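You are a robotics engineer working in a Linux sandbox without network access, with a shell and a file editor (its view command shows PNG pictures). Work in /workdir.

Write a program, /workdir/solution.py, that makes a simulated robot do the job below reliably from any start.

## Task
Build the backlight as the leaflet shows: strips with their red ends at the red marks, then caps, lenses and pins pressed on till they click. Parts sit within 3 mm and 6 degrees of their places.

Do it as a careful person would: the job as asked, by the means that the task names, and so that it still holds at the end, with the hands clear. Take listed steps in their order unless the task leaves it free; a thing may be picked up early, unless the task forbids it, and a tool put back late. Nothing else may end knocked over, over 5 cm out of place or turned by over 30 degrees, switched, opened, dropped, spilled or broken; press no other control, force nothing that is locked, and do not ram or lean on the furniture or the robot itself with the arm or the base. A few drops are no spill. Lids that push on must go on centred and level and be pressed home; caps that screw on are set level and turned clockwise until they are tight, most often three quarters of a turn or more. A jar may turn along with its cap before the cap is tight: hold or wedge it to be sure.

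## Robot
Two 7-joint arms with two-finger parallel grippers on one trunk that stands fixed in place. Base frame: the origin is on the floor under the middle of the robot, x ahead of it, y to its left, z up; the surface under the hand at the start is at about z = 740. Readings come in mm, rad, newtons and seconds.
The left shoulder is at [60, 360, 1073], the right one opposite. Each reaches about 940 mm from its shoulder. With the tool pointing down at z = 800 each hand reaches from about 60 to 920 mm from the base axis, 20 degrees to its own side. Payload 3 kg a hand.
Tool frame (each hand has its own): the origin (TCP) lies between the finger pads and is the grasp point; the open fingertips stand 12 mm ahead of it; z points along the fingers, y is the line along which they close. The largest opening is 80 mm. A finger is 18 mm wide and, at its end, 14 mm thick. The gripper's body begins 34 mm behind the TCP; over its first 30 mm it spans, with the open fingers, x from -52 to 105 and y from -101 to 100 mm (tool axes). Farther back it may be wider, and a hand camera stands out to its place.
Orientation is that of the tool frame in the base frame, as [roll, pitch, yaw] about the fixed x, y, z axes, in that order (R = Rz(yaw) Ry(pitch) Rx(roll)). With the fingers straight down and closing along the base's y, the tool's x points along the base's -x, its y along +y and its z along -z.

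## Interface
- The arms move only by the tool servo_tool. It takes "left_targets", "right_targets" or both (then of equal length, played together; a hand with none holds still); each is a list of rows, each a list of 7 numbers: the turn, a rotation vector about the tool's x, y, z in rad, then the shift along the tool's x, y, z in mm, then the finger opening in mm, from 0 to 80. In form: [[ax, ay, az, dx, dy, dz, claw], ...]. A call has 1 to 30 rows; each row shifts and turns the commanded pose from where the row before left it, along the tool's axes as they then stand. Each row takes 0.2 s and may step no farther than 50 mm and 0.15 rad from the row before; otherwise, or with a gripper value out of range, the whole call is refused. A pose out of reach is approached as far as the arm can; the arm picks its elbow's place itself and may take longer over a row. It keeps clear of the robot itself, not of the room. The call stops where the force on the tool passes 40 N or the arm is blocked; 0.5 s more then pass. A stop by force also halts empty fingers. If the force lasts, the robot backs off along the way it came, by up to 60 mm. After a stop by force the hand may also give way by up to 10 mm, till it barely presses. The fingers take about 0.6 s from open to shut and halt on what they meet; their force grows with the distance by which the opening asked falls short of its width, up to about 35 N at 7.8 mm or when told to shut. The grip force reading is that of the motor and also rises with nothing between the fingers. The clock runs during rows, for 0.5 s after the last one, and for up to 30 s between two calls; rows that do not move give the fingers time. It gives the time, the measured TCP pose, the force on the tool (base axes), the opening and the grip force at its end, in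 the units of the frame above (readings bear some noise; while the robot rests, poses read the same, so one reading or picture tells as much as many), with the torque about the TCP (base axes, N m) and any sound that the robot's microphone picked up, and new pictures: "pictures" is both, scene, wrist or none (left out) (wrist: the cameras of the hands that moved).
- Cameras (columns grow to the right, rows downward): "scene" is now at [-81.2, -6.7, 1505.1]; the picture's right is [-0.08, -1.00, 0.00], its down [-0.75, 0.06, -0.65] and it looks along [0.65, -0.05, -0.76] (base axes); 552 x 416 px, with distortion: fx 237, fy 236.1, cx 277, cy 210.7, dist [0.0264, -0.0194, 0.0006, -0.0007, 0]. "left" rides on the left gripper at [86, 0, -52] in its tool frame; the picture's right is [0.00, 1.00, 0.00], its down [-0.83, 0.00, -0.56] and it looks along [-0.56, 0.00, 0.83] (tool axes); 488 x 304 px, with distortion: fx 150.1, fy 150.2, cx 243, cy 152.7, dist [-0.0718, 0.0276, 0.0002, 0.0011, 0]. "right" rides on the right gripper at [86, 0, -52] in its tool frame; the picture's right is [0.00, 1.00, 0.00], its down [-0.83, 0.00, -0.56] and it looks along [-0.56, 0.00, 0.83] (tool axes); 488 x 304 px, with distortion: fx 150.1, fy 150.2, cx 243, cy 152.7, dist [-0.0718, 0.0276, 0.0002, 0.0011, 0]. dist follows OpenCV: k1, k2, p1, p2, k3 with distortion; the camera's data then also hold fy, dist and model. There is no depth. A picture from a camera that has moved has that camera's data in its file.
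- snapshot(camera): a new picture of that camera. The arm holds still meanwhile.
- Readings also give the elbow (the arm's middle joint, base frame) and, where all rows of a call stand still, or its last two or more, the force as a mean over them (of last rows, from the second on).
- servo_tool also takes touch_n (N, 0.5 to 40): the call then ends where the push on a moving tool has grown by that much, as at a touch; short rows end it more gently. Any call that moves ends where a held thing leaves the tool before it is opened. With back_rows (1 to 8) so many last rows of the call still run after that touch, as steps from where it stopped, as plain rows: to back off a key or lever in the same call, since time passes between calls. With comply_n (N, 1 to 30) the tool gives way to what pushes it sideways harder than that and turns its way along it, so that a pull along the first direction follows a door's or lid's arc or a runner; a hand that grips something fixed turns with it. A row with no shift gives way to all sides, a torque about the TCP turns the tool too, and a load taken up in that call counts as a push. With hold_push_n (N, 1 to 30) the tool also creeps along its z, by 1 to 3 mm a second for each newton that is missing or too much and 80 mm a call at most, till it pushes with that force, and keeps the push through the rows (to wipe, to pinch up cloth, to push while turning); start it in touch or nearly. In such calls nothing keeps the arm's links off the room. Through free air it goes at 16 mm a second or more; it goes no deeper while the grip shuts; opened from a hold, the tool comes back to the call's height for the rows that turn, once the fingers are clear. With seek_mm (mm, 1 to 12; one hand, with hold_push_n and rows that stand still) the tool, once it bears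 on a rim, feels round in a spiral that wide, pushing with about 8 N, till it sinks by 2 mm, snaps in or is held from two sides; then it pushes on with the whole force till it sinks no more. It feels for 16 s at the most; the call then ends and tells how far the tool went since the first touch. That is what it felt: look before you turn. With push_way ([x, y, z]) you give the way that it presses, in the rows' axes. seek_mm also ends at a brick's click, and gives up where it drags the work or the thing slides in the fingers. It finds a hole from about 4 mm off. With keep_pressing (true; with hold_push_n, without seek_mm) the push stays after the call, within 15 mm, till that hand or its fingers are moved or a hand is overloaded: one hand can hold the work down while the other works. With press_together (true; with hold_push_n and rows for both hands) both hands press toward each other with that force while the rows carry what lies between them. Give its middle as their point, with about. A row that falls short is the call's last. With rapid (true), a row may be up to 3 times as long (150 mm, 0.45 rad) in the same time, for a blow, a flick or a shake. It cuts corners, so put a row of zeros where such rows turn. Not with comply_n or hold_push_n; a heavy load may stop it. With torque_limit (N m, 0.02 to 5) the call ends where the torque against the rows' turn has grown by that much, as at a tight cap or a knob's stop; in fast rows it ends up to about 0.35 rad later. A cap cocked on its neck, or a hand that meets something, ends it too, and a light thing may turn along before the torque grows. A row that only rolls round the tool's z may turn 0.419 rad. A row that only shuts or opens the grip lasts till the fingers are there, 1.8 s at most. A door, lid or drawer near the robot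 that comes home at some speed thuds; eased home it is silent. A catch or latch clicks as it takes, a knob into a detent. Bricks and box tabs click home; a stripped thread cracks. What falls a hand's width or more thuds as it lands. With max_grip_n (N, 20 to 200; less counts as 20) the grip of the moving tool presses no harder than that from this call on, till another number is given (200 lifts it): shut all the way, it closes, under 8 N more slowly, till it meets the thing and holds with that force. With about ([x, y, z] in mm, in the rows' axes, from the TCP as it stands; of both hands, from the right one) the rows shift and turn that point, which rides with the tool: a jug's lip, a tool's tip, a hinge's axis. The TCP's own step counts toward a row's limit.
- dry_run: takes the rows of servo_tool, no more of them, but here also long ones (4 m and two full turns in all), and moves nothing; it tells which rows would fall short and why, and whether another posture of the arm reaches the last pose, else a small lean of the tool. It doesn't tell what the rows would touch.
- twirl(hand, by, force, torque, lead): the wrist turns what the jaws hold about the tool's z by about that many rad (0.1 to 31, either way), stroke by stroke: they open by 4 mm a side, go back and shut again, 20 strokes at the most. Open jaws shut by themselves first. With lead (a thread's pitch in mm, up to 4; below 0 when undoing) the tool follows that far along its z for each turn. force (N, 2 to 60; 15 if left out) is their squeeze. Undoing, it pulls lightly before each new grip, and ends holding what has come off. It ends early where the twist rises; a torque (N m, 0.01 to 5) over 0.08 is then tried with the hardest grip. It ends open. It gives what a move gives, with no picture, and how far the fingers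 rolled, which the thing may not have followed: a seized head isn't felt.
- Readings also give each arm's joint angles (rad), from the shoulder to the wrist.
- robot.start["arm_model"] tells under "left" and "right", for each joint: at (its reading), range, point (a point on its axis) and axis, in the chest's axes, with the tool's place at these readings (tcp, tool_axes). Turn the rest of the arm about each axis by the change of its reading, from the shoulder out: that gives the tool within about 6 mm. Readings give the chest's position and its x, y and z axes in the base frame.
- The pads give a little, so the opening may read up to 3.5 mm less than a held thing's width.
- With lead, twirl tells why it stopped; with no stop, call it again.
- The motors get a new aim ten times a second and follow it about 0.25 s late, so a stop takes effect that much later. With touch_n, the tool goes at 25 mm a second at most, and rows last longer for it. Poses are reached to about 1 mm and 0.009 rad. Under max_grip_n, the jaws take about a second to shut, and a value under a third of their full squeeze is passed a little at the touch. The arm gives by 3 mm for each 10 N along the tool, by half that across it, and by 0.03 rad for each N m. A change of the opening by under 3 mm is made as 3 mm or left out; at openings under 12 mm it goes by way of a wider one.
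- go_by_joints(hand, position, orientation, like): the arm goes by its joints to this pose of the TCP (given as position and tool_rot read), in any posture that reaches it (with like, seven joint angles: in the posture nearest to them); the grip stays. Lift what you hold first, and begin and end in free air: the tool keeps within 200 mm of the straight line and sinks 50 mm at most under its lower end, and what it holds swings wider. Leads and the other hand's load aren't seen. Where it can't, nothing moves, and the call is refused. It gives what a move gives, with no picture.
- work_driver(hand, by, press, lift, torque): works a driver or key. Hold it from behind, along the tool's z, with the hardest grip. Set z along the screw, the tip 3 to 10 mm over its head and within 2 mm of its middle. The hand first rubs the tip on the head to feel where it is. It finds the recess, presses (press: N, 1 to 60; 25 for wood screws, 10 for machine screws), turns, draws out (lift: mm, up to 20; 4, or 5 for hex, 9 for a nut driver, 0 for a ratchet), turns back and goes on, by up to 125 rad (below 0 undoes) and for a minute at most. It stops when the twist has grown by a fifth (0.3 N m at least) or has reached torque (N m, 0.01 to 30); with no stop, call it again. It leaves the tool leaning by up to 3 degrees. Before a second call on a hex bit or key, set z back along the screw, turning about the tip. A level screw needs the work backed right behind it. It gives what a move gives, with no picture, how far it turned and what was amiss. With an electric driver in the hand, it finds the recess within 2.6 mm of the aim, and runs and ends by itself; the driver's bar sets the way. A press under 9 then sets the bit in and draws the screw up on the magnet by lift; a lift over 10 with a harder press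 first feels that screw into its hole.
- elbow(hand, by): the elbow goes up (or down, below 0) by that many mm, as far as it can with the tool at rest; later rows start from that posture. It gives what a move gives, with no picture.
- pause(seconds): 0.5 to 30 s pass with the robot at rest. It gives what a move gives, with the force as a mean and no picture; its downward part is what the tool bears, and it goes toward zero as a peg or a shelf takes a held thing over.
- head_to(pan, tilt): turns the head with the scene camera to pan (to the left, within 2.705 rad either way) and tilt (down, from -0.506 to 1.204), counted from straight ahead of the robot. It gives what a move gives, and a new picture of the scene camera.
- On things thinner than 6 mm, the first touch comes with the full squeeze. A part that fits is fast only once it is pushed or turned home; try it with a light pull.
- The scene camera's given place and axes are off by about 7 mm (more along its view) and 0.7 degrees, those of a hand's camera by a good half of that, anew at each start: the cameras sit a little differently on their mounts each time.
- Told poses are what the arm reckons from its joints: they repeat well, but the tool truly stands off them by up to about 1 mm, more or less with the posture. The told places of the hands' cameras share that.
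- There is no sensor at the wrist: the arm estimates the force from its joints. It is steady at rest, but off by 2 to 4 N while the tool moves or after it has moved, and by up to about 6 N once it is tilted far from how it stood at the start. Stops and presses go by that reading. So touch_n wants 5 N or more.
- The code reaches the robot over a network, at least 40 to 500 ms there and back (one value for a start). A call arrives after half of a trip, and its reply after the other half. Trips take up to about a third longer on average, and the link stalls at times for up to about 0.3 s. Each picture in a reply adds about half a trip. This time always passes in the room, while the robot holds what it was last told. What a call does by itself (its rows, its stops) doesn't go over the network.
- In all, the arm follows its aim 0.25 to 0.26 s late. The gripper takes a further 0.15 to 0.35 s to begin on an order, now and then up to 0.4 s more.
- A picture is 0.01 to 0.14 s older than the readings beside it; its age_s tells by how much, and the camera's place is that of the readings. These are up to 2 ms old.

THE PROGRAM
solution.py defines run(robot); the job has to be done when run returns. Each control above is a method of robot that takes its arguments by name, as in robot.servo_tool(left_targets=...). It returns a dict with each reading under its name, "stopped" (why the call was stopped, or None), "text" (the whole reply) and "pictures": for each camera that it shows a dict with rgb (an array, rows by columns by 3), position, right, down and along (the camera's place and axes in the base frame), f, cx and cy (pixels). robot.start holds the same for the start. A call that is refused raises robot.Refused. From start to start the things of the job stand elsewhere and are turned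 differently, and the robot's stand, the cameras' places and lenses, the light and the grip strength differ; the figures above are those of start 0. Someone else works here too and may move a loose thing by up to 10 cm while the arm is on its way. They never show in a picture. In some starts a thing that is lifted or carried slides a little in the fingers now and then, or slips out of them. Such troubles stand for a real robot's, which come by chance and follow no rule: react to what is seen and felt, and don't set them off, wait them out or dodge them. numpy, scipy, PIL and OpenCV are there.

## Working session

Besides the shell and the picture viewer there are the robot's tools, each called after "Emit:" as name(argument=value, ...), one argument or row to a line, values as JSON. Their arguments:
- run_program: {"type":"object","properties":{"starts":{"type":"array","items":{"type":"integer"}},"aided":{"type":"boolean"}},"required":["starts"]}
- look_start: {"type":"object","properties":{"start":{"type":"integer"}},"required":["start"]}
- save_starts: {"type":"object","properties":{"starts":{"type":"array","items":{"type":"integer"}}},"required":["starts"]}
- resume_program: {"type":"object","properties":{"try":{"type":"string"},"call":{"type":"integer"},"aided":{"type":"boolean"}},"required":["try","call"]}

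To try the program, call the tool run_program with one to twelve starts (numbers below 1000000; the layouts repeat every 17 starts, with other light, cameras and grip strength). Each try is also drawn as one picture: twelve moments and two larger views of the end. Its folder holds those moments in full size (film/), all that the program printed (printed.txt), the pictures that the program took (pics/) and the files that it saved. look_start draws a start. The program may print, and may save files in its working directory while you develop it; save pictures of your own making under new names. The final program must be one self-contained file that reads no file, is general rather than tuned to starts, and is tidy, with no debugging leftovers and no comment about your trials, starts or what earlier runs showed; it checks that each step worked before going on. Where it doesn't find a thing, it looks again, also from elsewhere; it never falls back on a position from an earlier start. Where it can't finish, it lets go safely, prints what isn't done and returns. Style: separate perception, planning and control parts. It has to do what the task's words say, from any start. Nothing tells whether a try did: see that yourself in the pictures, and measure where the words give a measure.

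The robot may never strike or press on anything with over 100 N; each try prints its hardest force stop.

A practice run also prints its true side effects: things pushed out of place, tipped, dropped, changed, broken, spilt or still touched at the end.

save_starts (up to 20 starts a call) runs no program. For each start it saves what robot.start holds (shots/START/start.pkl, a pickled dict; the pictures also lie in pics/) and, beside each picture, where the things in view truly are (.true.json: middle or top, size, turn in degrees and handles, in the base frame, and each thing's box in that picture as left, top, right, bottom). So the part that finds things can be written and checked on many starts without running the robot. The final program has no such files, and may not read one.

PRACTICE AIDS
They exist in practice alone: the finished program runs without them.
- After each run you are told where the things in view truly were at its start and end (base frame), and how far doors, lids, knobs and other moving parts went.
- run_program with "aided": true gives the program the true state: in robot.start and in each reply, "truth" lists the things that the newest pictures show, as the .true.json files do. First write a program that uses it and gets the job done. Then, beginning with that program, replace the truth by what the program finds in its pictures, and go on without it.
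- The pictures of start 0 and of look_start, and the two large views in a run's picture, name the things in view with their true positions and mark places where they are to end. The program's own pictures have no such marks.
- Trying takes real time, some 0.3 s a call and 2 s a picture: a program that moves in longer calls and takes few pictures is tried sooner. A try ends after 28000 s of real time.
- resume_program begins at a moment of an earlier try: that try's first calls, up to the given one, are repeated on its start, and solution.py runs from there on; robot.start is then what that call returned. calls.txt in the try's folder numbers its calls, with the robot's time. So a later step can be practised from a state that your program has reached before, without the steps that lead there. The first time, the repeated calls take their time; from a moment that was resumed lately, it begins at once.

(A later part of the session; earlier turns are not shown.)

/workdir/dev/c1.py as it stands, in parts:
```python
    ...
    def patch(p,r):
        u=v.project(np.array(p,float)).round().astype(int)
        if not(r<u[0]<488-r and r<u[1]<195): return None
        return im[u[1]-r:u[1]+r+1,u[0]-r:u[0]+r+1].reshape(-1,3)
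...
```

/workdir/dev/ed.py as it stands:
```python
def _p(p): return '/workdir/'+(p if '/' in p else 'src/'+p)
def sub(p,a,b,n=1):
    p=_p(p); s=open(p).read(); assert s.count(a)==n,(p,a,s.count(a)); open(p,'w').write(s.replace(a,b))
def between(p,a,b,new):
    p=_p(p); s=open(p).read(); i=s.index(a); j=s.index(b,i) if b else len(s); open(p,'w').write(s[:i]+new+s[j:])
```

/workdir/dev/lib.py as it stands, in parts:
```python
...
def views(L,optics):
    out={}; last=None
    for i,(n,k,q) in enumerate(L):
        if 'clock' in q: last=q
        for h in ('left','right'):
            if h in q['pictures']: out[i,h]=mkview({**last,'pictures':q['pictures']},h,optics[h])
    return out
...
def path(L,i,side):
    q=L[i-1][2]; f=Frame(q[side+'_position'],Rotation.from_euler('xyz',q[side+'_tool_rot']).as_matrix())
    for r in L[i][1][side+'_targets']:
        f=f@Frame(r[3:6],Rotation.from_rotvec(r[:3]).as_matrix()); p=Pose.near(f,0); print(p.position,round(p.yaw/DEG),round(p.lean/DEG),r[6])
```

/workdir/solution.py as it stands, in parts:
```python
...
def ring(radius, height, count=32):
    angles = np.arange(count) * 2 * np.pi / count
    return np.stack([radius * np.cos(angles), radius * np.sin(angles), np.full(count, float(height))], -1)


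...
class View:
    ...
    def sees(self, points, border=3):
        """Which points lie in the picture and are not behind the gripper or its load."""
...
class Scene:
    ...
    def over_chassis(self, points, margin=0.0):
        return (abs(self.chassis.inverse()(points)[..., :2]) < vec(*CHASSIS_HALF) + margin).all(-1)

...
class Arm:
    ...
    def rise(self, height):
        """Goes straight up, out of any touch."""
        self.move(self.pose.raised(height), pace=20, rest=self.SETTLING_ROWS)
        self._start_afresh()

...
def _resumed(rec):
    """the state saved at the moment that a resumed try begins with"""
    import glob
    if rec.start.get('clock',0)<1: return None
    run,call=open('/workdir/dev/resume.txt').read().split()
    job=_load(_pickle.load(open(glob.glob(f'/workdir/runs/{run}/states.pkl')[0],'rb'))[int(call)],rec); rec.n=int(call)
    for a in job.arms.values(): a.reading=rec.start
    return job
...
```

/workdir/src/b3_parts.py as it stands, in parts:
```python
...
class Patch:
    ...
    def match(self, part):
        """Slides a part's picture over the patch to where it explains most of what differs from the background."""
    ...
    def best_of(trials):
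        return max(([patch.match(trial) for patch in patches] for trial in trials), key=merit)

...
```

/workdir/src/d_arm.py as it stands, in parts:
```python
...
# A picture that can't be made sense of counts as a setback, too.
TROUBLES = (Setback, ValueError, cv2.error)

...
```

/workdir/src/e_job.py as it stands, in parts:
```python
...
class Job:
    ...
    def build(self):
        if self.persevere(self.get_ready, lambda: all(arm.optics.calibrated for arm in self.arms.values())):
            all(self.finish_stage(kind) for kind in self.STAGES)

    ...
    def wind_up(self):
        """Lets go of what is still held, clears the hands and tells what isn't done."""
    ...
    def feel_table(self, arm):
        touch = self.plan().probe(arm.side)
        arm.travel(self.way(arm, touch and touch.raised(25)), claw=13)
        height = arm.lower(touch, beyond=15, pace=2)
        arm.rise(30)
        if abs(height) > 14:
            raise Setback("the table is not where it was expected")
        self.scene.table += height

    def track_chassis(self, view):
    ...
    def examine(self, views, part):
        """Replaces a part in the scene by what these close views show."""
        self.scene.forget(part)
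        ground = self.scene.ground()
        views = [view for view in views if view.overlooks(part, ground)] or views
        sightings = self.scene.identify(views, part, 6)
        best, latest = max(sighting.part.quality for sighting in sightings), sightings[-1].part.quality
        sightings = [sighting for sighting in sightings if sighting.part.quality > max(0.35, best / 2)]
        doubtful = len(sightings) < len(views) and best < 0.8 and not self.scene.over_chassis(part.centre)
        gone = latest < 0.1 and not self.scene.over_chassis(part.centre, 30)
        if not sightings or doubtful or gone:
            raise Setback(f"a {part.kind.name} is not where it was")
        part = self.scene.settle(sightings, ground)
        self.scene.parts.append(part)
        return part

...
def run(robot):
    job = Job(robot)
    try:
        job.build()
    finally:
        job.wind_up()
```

```bash
cd /workdir; python3 - <<'E'
import sys; sys.path.insert(0,'/workdir/dev')
from ed import *
sub('e_job.py','''        gone = latest < 0.1 and not self.scene.over_chassis(part.centre, 30)
''','''        gone = (latest < 0.1 and views[-1].sees(part.centre + ring(6, 0, 6)).all()
                and not self.scene.over_chassis(part.centre, 30))
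''')
E
cat src/*.py > solution.py; python3 -m py_compile solution.py && echo ok; awk 'length>120' solution.py; grep -nE 'open\(|pickle|truth|/workdir|start [0-9]|trial|TODO|debug' solution.py; grep -n '#' solution.py | grep -v '# ====' | cut -c1-150; cat src/b2_chassis.py
```

```text
ok
1077:    def best_of(trials):
1078:        return max(([patch.match(trial) for patch in patches] for trial in trials), key=merit)
19:# Geometry
155:# Drawings of the things
160:# The chassis: origin under its middle, x away from the red marks.
178:# A strip: origin in the middle of its upper face, x away from the red end.
191:# What the parts are supplied on: origin under the middle, x along the longer side.
202:# The leaflet: origin in the middle of its lower edge, x toward its back.
208:# Each thing as convex pieces.
317:# The gripper, in the tool frame.
340:# Perception: pictures and outline fitting
343:# Colour mixes in which the inside of an outline is brighter than its outside.
351:# Stands for an outline whose inside may differ from its outside in any way.
608:        # Blur makes bright things look a little larger; allow for it in each colour mix.
624:# Perception: the large things
879:        # The two arms don't quite agree, so only one of them is asked.
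889:# Perception: the small parts
1009:        # A cap, and all that lies on white, is told by its hue, so what a shadow could do counts for less.
1118:# Perception: what is known to be where
1410:# Planning
1574:    # Ways and views
1654:    # Strips
1709:    # Caps, lenses and pins
1907:# Control
1914:# A picture that can't be made sense of counts as a setback, too.
2077:        # The force reading drifts while the tool moves, so an early stop is tried once more.
2140:# The job
2203:    # Getting about
2266:    # Taking stock
2347:    # Strips
2405:    # Caps, lenses and pins


# =============================================================================
# Perception: the large things
# =============================================================================

class Overview:
    """Several views merged into one plan of the workplace, at one height."""

    GRAIN = 4.0

    def __init__(self, views, height):
        self.points = grid(np.arange(200, 1100, self.GRAIN), np.arange(-800, 801, self.GRAIN), height)
        self.colours = [view.colours_at(view.project(self.points)) for view in views]
        self.weights = [view.sees(self.points) * unit(view.camera.origin - self.points)[..., 2] ** 4
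                        for view in views]

    def votes(self, test):
        """From 1 where all views pass a colour test to -1 where none does; 0 where none sees."""
        return (sum(weight * np.where(test(colours), 1, -1) for colours, weight in zip(self.colours, self.weights))
                / (sum(self.weights) + 0.01))

    def covered_by(self, frame, half, margin=0.0):
        return (abs(frame.inverse()(self.points)[..., :2]) < vec(*half) + margin).all(-1)

    def best_match(self, votes, pattern, size, yaws):
        """Where a pattern agrees best with the votes: the score, 2 at most, and its x, y and yaw.

        pattern(x, y) gives the regions that should and that should not have votes.
        """
        steps = np.arange(-(size // self.GRAIN), size // self.GRAIN + 1) * self.GRAIN
        best = (-np.inf,)
        for yaw in yaws:
            x, y, _ = np.moveaxis(grid(steps, steps) @ rotation(0, 0, yaw), -1, 0)
            inside, around = pattern(x, y)
            scores = cv2.filter2D(votes, -1, inside / inside.sum() - around / around.sum(),
                                  borderType=cv2.BORDER_CONSTANT)
            cell = np.unravel_index(scores.argmax(), scores.shape)
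            best = max(best, (scores[cell], *self.points[cell][:2], yaw))
        return best

    def find_box(self, votes, half, table, least):
        def pattern(x, y):
            beyond = np.maximum(abs(x) - half[0], abs(y) - half[1])
            return beyond < -2, (beyond > 3) & (beyond < 14)

        score, x, y, yaw = self.best_match(votes, pattern, np.hypot(*half) + 20, np.arange(0, 180, 3) * DEG)
        return Frame.level((x, y, table), yaw) if score > least else None


def slid(frame):
    """Placement for fit_outline: a frame that slides, rises and turns about its z."""
    return lambda values, _view=None: frame @ Frame.level(values[:3], values[3])


def nudged(frame):
    """Placement for fit_outline: a frame that moves freely."""
    return lambda values, _view=None: frame @ Frame.nudge(values)


def fit_level(views, outline_from, frame, spread, reaches):
    fit = fit_outline(views, outline_from, slid(frame), spread, reaches)
    return slid(frame)(fit.values), fit


def both_ways(frame):
    return [frame, frame @ Frame.level((0, 0, 0), np.pi)]


def balance_colours(views, table):
    """A first white balance, from the colour that fills most of the workplace."""
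    points = grid(np.arange(350, 800, 10), np.arange(-600, 601, 10), table)
    colours = np.concatenate([view.colours(points) for view in views]) + 1
    greener = colours[colours[:, 0] < np.percentile(colours[:, 0] / colours[:, 1], 50) * colours[:, 1]]
    views[0].optics.gain = views[0].optics.gain * TABLE_COLOUR / np.median(greener, axis=0)


def top_edges(half, height, mix):
    """Outline of a box's top, for fit_outline."""
    outline = Outline.rectangle((-half[0], half[0]), (-half[1], half[1]), height, mix, spacing=8, trim=6)
    return lambda _eye: outline


def box_contour(half, height, mix):
    return lambda eye: Outline.silhouette([slab(half, height)], eye, mix, spacing=3)


rim_outline = top_edges(CHASSIS_HALF, WALL_HEIGHT, NOT_GREEN)
holder_outline = box_contour(HOLDER_HALF, TRAY_HEIGHT, NOT_GREEN + DARK)


def over_the_wall(outline, eye):
    """Leaves out what the chassis' own walls hide."""
    shares = (WALL_HEIGHT - outline.points[:, 2:]) / (eye[2] - outline.points[:, 2:])
    crossing = outline.points + shares * (eye - outline.points)
    return outline.where((abs(crossing[:, :2]) < vec(*CHASSIS_HALF) - WALL_THICKNESS - 2).all(1))


def socket_outline(eye, x=0.0, y=0.0):
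    body = np.vstack([ring(SOCKET_RADIUS, MARK_HEIGHT), ring(SOCKET_RADIUS, SOCKET_HEIGHT)]) + vec(x, y, 0)
    return Outline.join([Outline.silhouette([body], eye, DARK, spacing=2),
                         Outline.circle((x, y, SOCKET_HEIGHT), SOCKET_BORE, DARK, 12)])


def chassis_outline(eye, bare_rows=RIB_ROWS):
    """The red marks, the sockets and the far edges of the ribs that are still bare."""
    pieces = [socket_outline(eye, x, y) for x, y in SOCKETS]
    for y in RIB_ROWS:
        mark = Outline.rectangle(MARK_SPAN, (y - MARK_HALF_WIDTH, y + MARK_HALF_WIDTH), MARK_HEIGHT, RED)
        lid = RIB_HEIGHT if y in bare_rows else LAID_STRIP_HEIGHT + PLUG_HEIGHT
        hidden_from = -STRIP_HALF[0] - 1 - max(0.0, eye[0] + STRIP_HALF[0]) * (lid - MARK_HEIGHT) / (eye[2] - lid)
        pieces.append(mark.where(mark.points[:, 0] < hidden_from))
    for y in bare_rows:
        for side in (-1, 1):
            edge = y + side * RIB_HALF_WIDTH
            if side * (edge - eye[1]) > 0:
                pieces.append(Outline.line((side * 110, edge, RIB_HEIGHT), (-side * 110, edge, RIB_HEIGHT),
                                           DARK, spacing=12))
    return over_the_wall(Outline.join(pieces), eye)


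def find_chassis(views, table):
    """Searches the whole table for the chassis; returns its frame, or None."""
    overview = Overview(views, table + WALL_HEIGHT)
    frame = overview.find_box(overview.votes(is_neutral), CHASSIS_HALF, table, 1.0)
    if frame is None:
        return None
    frame, _ = fit_level(views, rim_outline, frame, (10, 10, 0.01, 0.05), (6, 4, 3))
    marks = grid(np.arange(MARK_SPAN[0] - 4, MARK_SPAN[1] + 9, 2), np.add.outer(RIB_ROWS, (-6, 0, 6)).ravel(),
                 MARK_HEIGHT)
    redness = [sum((view.colours(way(marks)) @ RED > 30).sum() for view in views) for way in both_ways(frame)]
    return both_ways(frame)[int(np.argmax(redness))] if max(redness) > 2 * min(redness) + 5 else None


def darkest_spot(view, point, scope=7.0):
    """Looks for a hole of the holder near a point; returns how much darker than the top it is, and its middle."""
    steps = np.arange(-scope - 4, scope + 4.1, 0.5)
    points = point + grid(steps, steps)
    if not view.sees(point + ring(scope, 0, 8)).all():
        return 0.0, point
    light = cv2.GaussianBlur(view.colours_at(view.project(points)).mean(-1), (0, 0), 3)
    inner = np.s_[8:-8, 8:-8]
    cell = np.unravel_index(light[inner].argmin(), light[inner].shape)
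    return 1 - light[inner][cell] / np.percentile(light, 30), points[inner][cell]


def find_hole(view, point):
    """The middle of the holder's hole near a point, or None."""
    darkness, spot = darkest_spot(view, point)
    if darkness < 0.25:
        return None
    rim = Outline.circle((0, 0, 0), HOLDER_BORE, DARK)
    return fit_level([view], lambda _eye: rim, Frame(spot), (1, 1, 0.01, 0.001), (2, 2))[0].origin


def find_furniture(views, table):
    """Finds the chassis, the leaflet and what the parts are supplied on; returns their frames by name."""
    found = {"chassis": find_chassis(views, table)}
    low, trays = Overview(views, table), Overview(views, table + TRAY_HEIGHT)
    elsewhere = ~trays.covered_by(found["chassis"], CHASSIS_HALF, 4) if found["chassis"] else 1
    green, wood = trays.votes(is_table), trays.votes(is_wood)

    def lower_edge(x, y):
        along = abs(y) < LEAFLET_HALF_WIDTH
        beside = (abs(abs(y) - LEAFLET_HALF_WIDTH - 25) < 15) & (abs(x - 8) < 8)
        return along & (x > 3) & (x < 45), (along & (x < -4) & (x > -20)) | beside

    score, x, y, yaw = low.best_match(-low.votes(is_table) * elsewhere * (low.points[..., 0] > 700), lower_edge,
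                                      LEAFLET_HALF_WIDTH + 50, np.arange(-44, 45, 2) * DEG)
    if score > 1.2:
        found["leaflet"] = Frame.level((x, y, table), yaw)
        elsewhere = elsewhere & ~trays.covered_by(found["leaflet"] @ Frame((200, 0, 0)), (200, LEAFLET_HALF_WIDTH), 20)
    found["holder"] = trays.find_box(np.maximum(trays.votes(is_black), -green - 1) * elsewhere, HOLDER_HALF, table, 1.0)
    found["board"] = trays.find_box(wood * elsewhere, BOARD_HALF, table, 1.3)
    if found["board"]:
        elsewhere = elsewhere & ~trays.covered_by(found["board"], BOARD_HALF, 6)
    found["rack"] = trays.find_box(np.where(elsewhere, (wood - green) / 2, -1), RACK_HALF, table, 0.7)
    for name, outline_from in (("holder", holder_outline), ("board", top_edges(BOARD_HALF, TRAY_HEIGHT, PALE)),
                               ("rack", top_edges(RACK_HALF, RACK_PLATE, NOT_GREEN))):
        if found[name]:
            found[name], _ = fit_level(views, outline_from, found[name], (4, 4, 0.01, 0.04), (3, 2, 2))
    if found["holder"]:
        found["holder"] = max(both_ways(found["holder"]), key=lambda way: sum(
            darkest_spot(view, hole)[0] ** 2 for view in views for hole in way(HOLDER_HOLES)))
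    return {name: frame for name, frame in found.items() if frame}


def calibrate(views, chassis):
    """Learns a camera's mount error and colour cast from its views of the bare chassis.

    Returns the chassis' frame as that arm sees it, or None if the views don't agree.
    """
    optics = views[0].optics

    def place(values, view):
        return (view.camera @ Frame.nudge(values[4:]).inverse() @ view.told.inverse()
                @ slid(chassis)(values))

    spread = (8, 8, 0.05, 0.03, 5, 5, 5, 0.01, 0.01, 0.01)
    rough = fit_outline(views, rim_outline, place, spread, (22, 18, 14, 10, 6, 4, 3))
    fine = fit_outline(views, chassis_outline, place, spread, (4, 3, 2, 2, 2), rough.values)
    if rough.support < 0.7 or fine.support < 0.5:
        return None
    optics.mount, optics.calibrated = Frame.nudge(fine.values[4:]), True
    chassis = slid(chassis)(fine.values)
    floor = chassis(grid(range(-120, 121, 10), (-36, -24, 24, 36), FLOOR_HEIGHT))
    white = np.concatenate([view.colours(floor) for view in views])
    white = white[((white / optics.gain).max(1) < 250) & (white.min(1) > 120)]
    if len(white):
        optics.gain = optics.gain / np.median(white / white[:, 1:2], axis=0)
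    return chassis


def strip_outline(_eye=None):
    x, y = STRIP_HALF
    return Outline.join(
        [Outline.line((-side * 130, -side * y, 0), (side * 130, -side * y, 0), ANY, 8) for side in (1, -1)]
        + [Outline.circle((x, 0, 0), HOLE_RADIUS, DARK, 8) for x in STRIP_HOLES]
        + [Outline.circle((x, 0, DIODE_HEIGHT), DIODE_RADIUS, YELLOW, 12) for x in DIODES]
        + [Outline.rectangle(PLUG_SPAN, (-PLUG_HALF_WIDTH, PLUG_HALF_WIDTH), PLUG_HEIGHT, RED, 4)])


def fit_strip(views, frame, spread=(6, 6, 6, 0.05, 0.03, 0.03)):
    """Refines a strip's frame; returns None if no strip is there."""
    fit = fit_outline(views, strip_outline, nudged(frame), spread, (5, 3, 2, 2))
    return frame @ Frame.nudge(fit.values) if fit.support > 0.56 and fit.count > 25 else None


def find_diode(view, point):
    """The middle of the bare diode near a point, or None if it is covered."""
    steps = np.arange(-6, 6.1, 0.25)
    points = point + grid(steps, steps)
    colours = view.colours_at(view.project(points))
    yellow = colours @ YELLOW
    if (yellow / (colours @ BRIGHT + 20)).max() < 0.2:
        return None
    weights = (yellow - (np.median(yellow) + yellow.max()) / 2).clip(0)
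    return np.tensordot(weights, points, 2) / weights.sum()


def find_strips(views, table):
    """Finds strips by a red plug with three yellow diodes in line."""
    yaws = np.arange(0, 360, 0.5) * DEG
    probes = np.array([[(x + dx, 0, DIODE_HEIGHT) for dx in (0, -9, 9)] for x in DIODES]) - PLUG
    fan = np.stack([probes @ rotation(0, 0, yaw).T for yaw in yaws])
    plugs = [(view, ray) for view in views for ray, pixels in view.blobs(is_red, view.rays) if pixels > 5]
    strips = []
    for view, ray in sorted(plugs, key=lambda plug: plug[1][2]):
        guesses = np.array([view.at_height(ray, table + height + PLUG_HEIGHT) for height in range(2, 24, 3)])
        if any(apart(guess, strip(PLUG)) < 12 for guess in guesses for strip in strips):
            continue
        points = (guesses[:, None, None, None] + fan).reshape(-1, 3, 3)
        yellow = np.array([other.colours_at(other.project(points)) @ YELLOW for other in views])
        seen = np.array([other.sees(points[:, 0]) for other in views])
        contrast = (seen * (yellow[..., 0] - yellow[..., 1:].max(-1))).max(0).clip(0, 50)
        scores = contrast.reshape(len(guesses), len(yaws), len(DIODES)).sum(-1)
        index, turn = np.unravel_index(scores.argmax(), scores.shape)
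        guess = Frame.level(guesses[index], yaws[turn]) @ Frame(-PLUG)
        # The two arms don't quite agree, so only one of them is asked.
        nearest = sorted((other for other in views if other.optics is view.optics),
                         key=lambda other: (other is not view, apart(other.camera.origin, guess.origin)))
        strip = scores.max() > 45 and fit_strip(nearest[:3], guess)
        if strip and all(apart(strip.origin, other.origin) > 12 for other in strips):
            strips.append(strip)
    return strips
```

```bash
cd /workdir; python3 - <<'E'
import sys; sys.path.insert(0,'/workdir/dev')
from ed import *
sub('b3_parts.py','''    def best_of(trials):
        return max(([patch.match(trial) for patch in patches] for trial in trials), key=merit)''','''    def best_of(parts):
        return max(([patch.match(part) for patch in patches] for part in parts), key=merit)''')
sub('d_arm.py','TROUBLES = (Setback, ValueError, cv2.error)','TROUBLES = (Setback, ValueError, LookupError, cv2.error)')
sub('e_job.py','''        job.build()
    finally:
        job.wind_up()''','''        job.build()
    except Exception as error:
        print(f"Giving up: {error!r}.")
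    job.wind_up()''')
E
cat src/*.py > solution.py; python3 -m py_compile solution.py && echo ok; tail -12 solution.py; cp solution.py bak/final_023.py; ls runs/022_start71; tail -5 runs/022_start71/calls.txt | cut -c1-300
```

```text
ok
        part = Part.at(part.kind, arm.tool @ arm.load.hold)
        arm.release(transfer.width + 12)
        self.scene.parts.append(replace(part, centre=seen + part.clearance * UP))


def run(robot):
    job = Job(robot)
    try:
        job.build()
    except Exception as error:
        print(f"Giving up: {error!r}.")
    job.wind_up()
calls.txt
detail.txt
film
film.png
log.pkl
pics
printed.txt
solution.py
states.pkl
674 1652.7 s servo_tool
675 1654.1 s elbow
676 1657.1 s servo_tool
677 1659.0 s elbow
678 1663.9 s servo_tool
```

Emit:
run_program(
  starts=[100,101],
)

```text
start 100: the program ran to its end; ended at 820 s after 384 calls; force stops 0; side effects: none; picture: runs/023_start100/film.png
truly, at the start (base frame, mm): backlight chassis middle [612.0, 7.0, 750.0], turned -91.0 degrees; diode strip middle [693.0, -229.0, 762.0], turned -2.0 degrees; diode strip middle [691.0, -279.0, 762.0], turned -2.0 degrees; diode strip middle [689.0, -329.0, 762.0], turned -2.0 degrees; retaining cap middle [719.0, -396.0, 757.0], turned -86.0 degrees; retaining cap middle [815.0, -485.0, 745.0], turned -98.0 degrees; retaining cap middle [674.0, -399.0, 757.0], turned -86.0 degrees; retaining cap middle [779.0, -423.0, 745.0], turned -147.0 degrees; retaining cap middle [560.0, -368.0, 745.0], turned 63.0 degrees; retaining cap middle [501.0, -400.0, 745.0], turned -80.0 degrees; diode lens middle [747.0, 270.0, 756.0], turned -90.0 degrees; diode lens middle [793.0, 198.0, 744.0], turned -104.0 degrees; diode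 lens middle [701.0, 312.0, 756.0], turned -90.0 degrees; diode lens middle [701.0, 270.0, 756.0], turned -90.0 degrees; diode lens middle [701.0, 228.0, 756.0], turned -90.0 degrees; diode lens middle [693.0, 404.0, 744.0], turned -153.0 degrees
truly, at the end (base frame, mm): backlight chassis middle [613.0, 7.0, 750.0], turned -91.0 degrees; diode strip middle [553.0, 8.0, 755.0], turned -91.0 degrees; diode strip middle [613.0, 7.0, 755.0], turned -91.0 degrees; diode strip middle [673.0, 6.0, 755.0], turned -91.0 degrees; retaining cap middle [670.0, -129.0, 759.0], turned 116.0 degrees; retaining cap middle [550.0, -127.0, 759.0], turned 16.0 degrees; retaining cap middle [555.0, 126.0, 759.0], turned -65.0 degrees; retaining cap middle [675.0, 124.0, 759.0], turned 5.0 degrees; retaining cap middle [615.0, 125.0, 759.0], turned 63.0 degrees; retaining cap middle [610.0, -128.0, 759.0], turned -125.0 degrees; diode lens middle [555.0, 88.0, 757.0], turned -112.0 degrees; diode lens middle [611.0, -73.0, 757.0], turned 150.0 degrees; diode lens middle [673.0, 6.0, 757.0], turned -103.0 degrees; diode lens middle [551.0, -72.0, 757.0], turned -135.0 degrees; diode lens middle [613.0, 7.0, 757.0], turned -75.0 degrees; diode lens middle [674.0, 86.0, 757.0], turned -90.0 degrees
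The backlight is built.

start 101: the program ran to its end; ended at 1275 s after 581 calls; force stops 2, the hardest at 40 N; side effects: none; picture: runs/023_start101/film.png
truly, at the start (base frame, mm): backlight chassis middle [713.0, -3.0, 750.0], turned -94.0 degrees; diode strip middle [673.0, -222.0, 762.0], turned 0.0 degrees; diode strip middle [673.0, -272.0, 762.0], turned 0.0 degrees; diode strip middle [673.0, -322.0, 762.0], turned 0.0 degrees; retaining cap middle [644.0, -377.0, 757.0], turned -85.0 degrees; retaining cap middle [648.0, -417.0, 757.0], turned -85.0 degrees; retaining cap middle [569.0, -373.0, 745.0], turned -40.0 degrees; retaining cap middle [618.0, -466.0, 745.0], turned -15.0 degrees; diode lens middle [676.0, 415.0, 744.0], turned -90.0 degrees; diode lens middle [821.0, 216.0, 744.0], turned -102.0 degrees; diode lens middle [741.0, 331.0, 756.0], turned -2.0 degrees; diode lens middle [701.0, 270.0, 756.0], turned -90.0 degrees; diode lens middle [699.0, 202.0, 749.0], turned 0.0 degrees; diode lens middle [607.0, 311.0, 756.0], turned 83.0 degrees; diode lens middle [655.0, 270.0, 756.0], turned -90.0 degrees; diode lens middle [655.0, 228.0, 756.0], turned -90.0 degrees
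truly, at the end (base frame, mm): backlight chassis middle [716.0, -4.0, 750.0], turned -93.0 degrees; diode strip middle [656.0, -1.0, 755.0], turned -93.0 degrees; diode strip middle [716.0, -4.0, 755.0], turned -93.0 degrees; diode strip middle [776.0, -8.0, 755.0], turned -93.0 degrees; retaining cap middle [648.0, -135.0, 759.0], turned 11.0 degrees; retaining cap middle [708.0, -139.0, 759.0], turned 65.0 degrees; retaining cap middle [663.0, 117.0, 759.0], turned -88.0 degrees; retaining cap middle [768.0, -142.0, 759.0], turned 119.0 degrees; retaining cap middle [782.0, 110.0, 759.0], turned -144.0 degrees; retaining cap middle [722.0, 114.0, 759.0], turned -46.0 degrees; diode lens middle [780.0, 72.0, 757.0], turned 47.0 degrees; diode lens middle [711.0, -84.0, 757.0], turned -98.0 degrees; diode lens middle [721.0, 75.0, 757.0], turned -44.0 degrees; diode lens middle [776.0, -8.0, 757.0], turned 44.0 degrees; diode lens middle [656.0, -1.0, 757.0], turned -141.0 degrees; diode lens middle [771.0, -88.0, 757.0], turned -103.0 degrees
Trying again: the lens did not click.
Trying again: the left hand lost its load.
Trying again: the left hand lost its load.
The backlight is built.
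```

View /workdir/runs/023_start101/film.png

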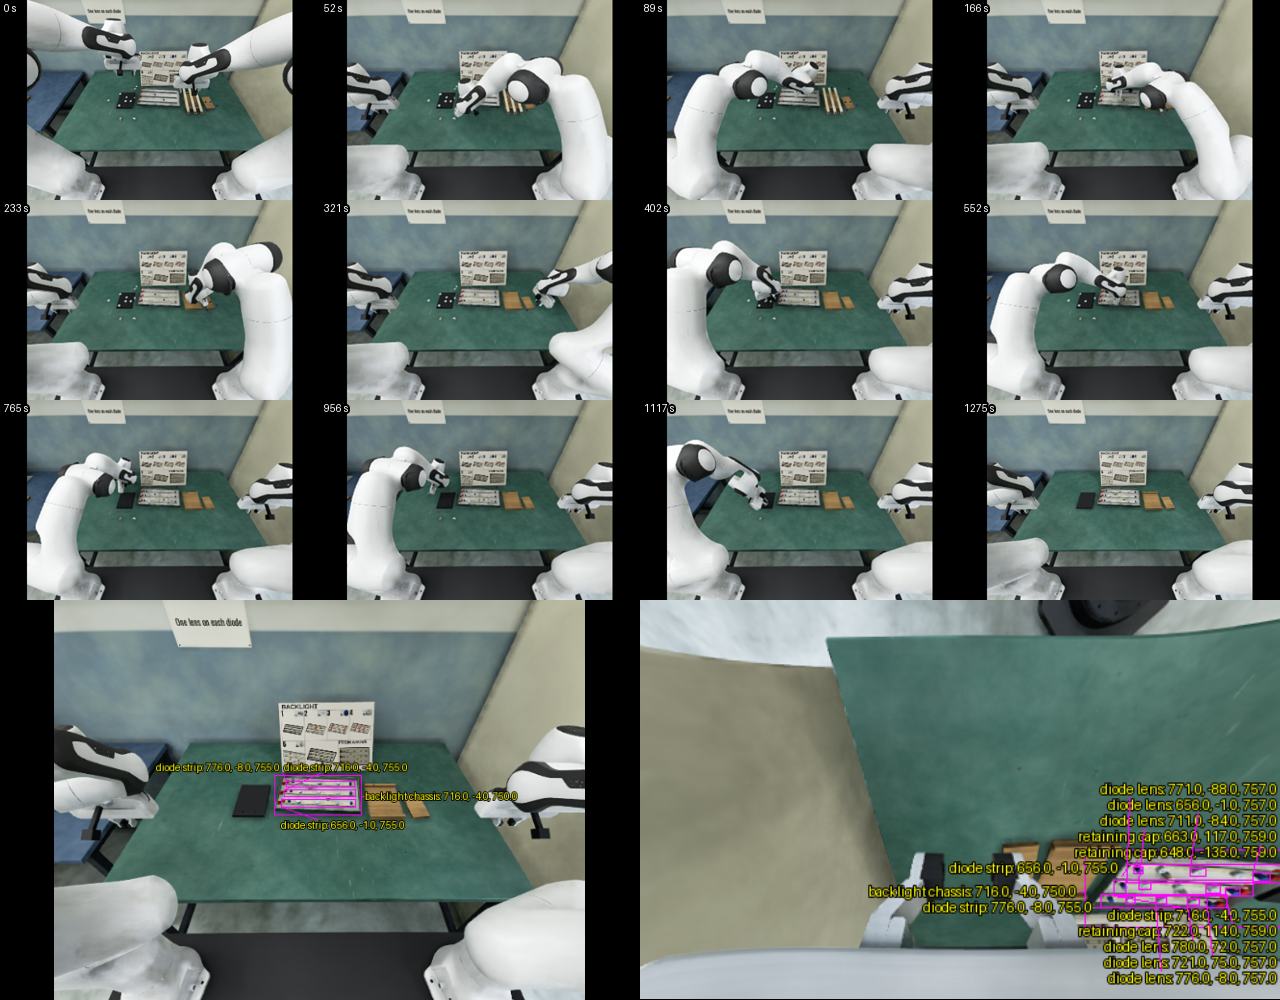

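```bash
cd /workdir; ls runs/023_start101 runs/023_start101/film; ls runs/023_start101/pics | tail -8; cat runs/023_start101/printed.txt; sort -k4 runs/023_start101/calls.txt | awk '{print $4,$5,$6}' | uniq -c
```

```text
runs/023_start101:
calls.txt
film
film.png
pics
printed.txt
solution.py

runs/023_start101/film:
00_0s.png
01_52s.png
02_89s.png
03_166s.png
04_233s.png
05_321s.png
06_402s.png
07_552s.png
08_765s.png
09_956s.png
10_1117s.png
11_1275s.png
602_left.json
602_left.png
603_left.json
603_left.png
606_left.json
606_left.png
635_left.json
635_left.png
Trying again: the lens did not click.
Trying again: the left hand lost its load.
Trying again: the left hand lost its load.
The backlight is built.
      6 elbow  
    575 servo_tool  
```

```bash
cd /workdir; python3 - <<'E'
import sys; sys.path.insert(0,'/workdir/dev')
from ed import *
sub('e_job.py','''        arm.rise(30)
        return arm.clicked or all_the_way
''','''        arm.rise(30)
        if all_the_way and not arm.clicked:
            print(f"No click was heard, but the {kind.name} sits at its full depth.")
        return arm.clicked or all_the_way
''')
E
cat src/*.py > solution.py; python3 -m py_compile solution.py && echo ok; cp solution.py bak/final_024.py; cat runs/023_start101/pics/635_left.json; ls runs/023_start101/pics | grep png | tail -12
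```

```text
ok
{"position": [734.1, 26.4, 955.7], "right": [-0.966, 0.2585, 0.0029], "down": [0.2531, 0.9433, 0.2148], "along": [0.0527, 0.2083, -0.9767], "f": 150.1, "cx": 243.0, "cy": 152.7, "fy": 150.2, "dist": [-0.0718, 0.0276, 0.0002, 0.0011, 0], "model": "radial", "age_s": 0.047}555_left.png
556_left.png
559_left.png
584_left.png
585_left.png
590_right.png
592_right.png
595_right.png
602_left.png
603_left.png
606_left.png
635_left.png
```

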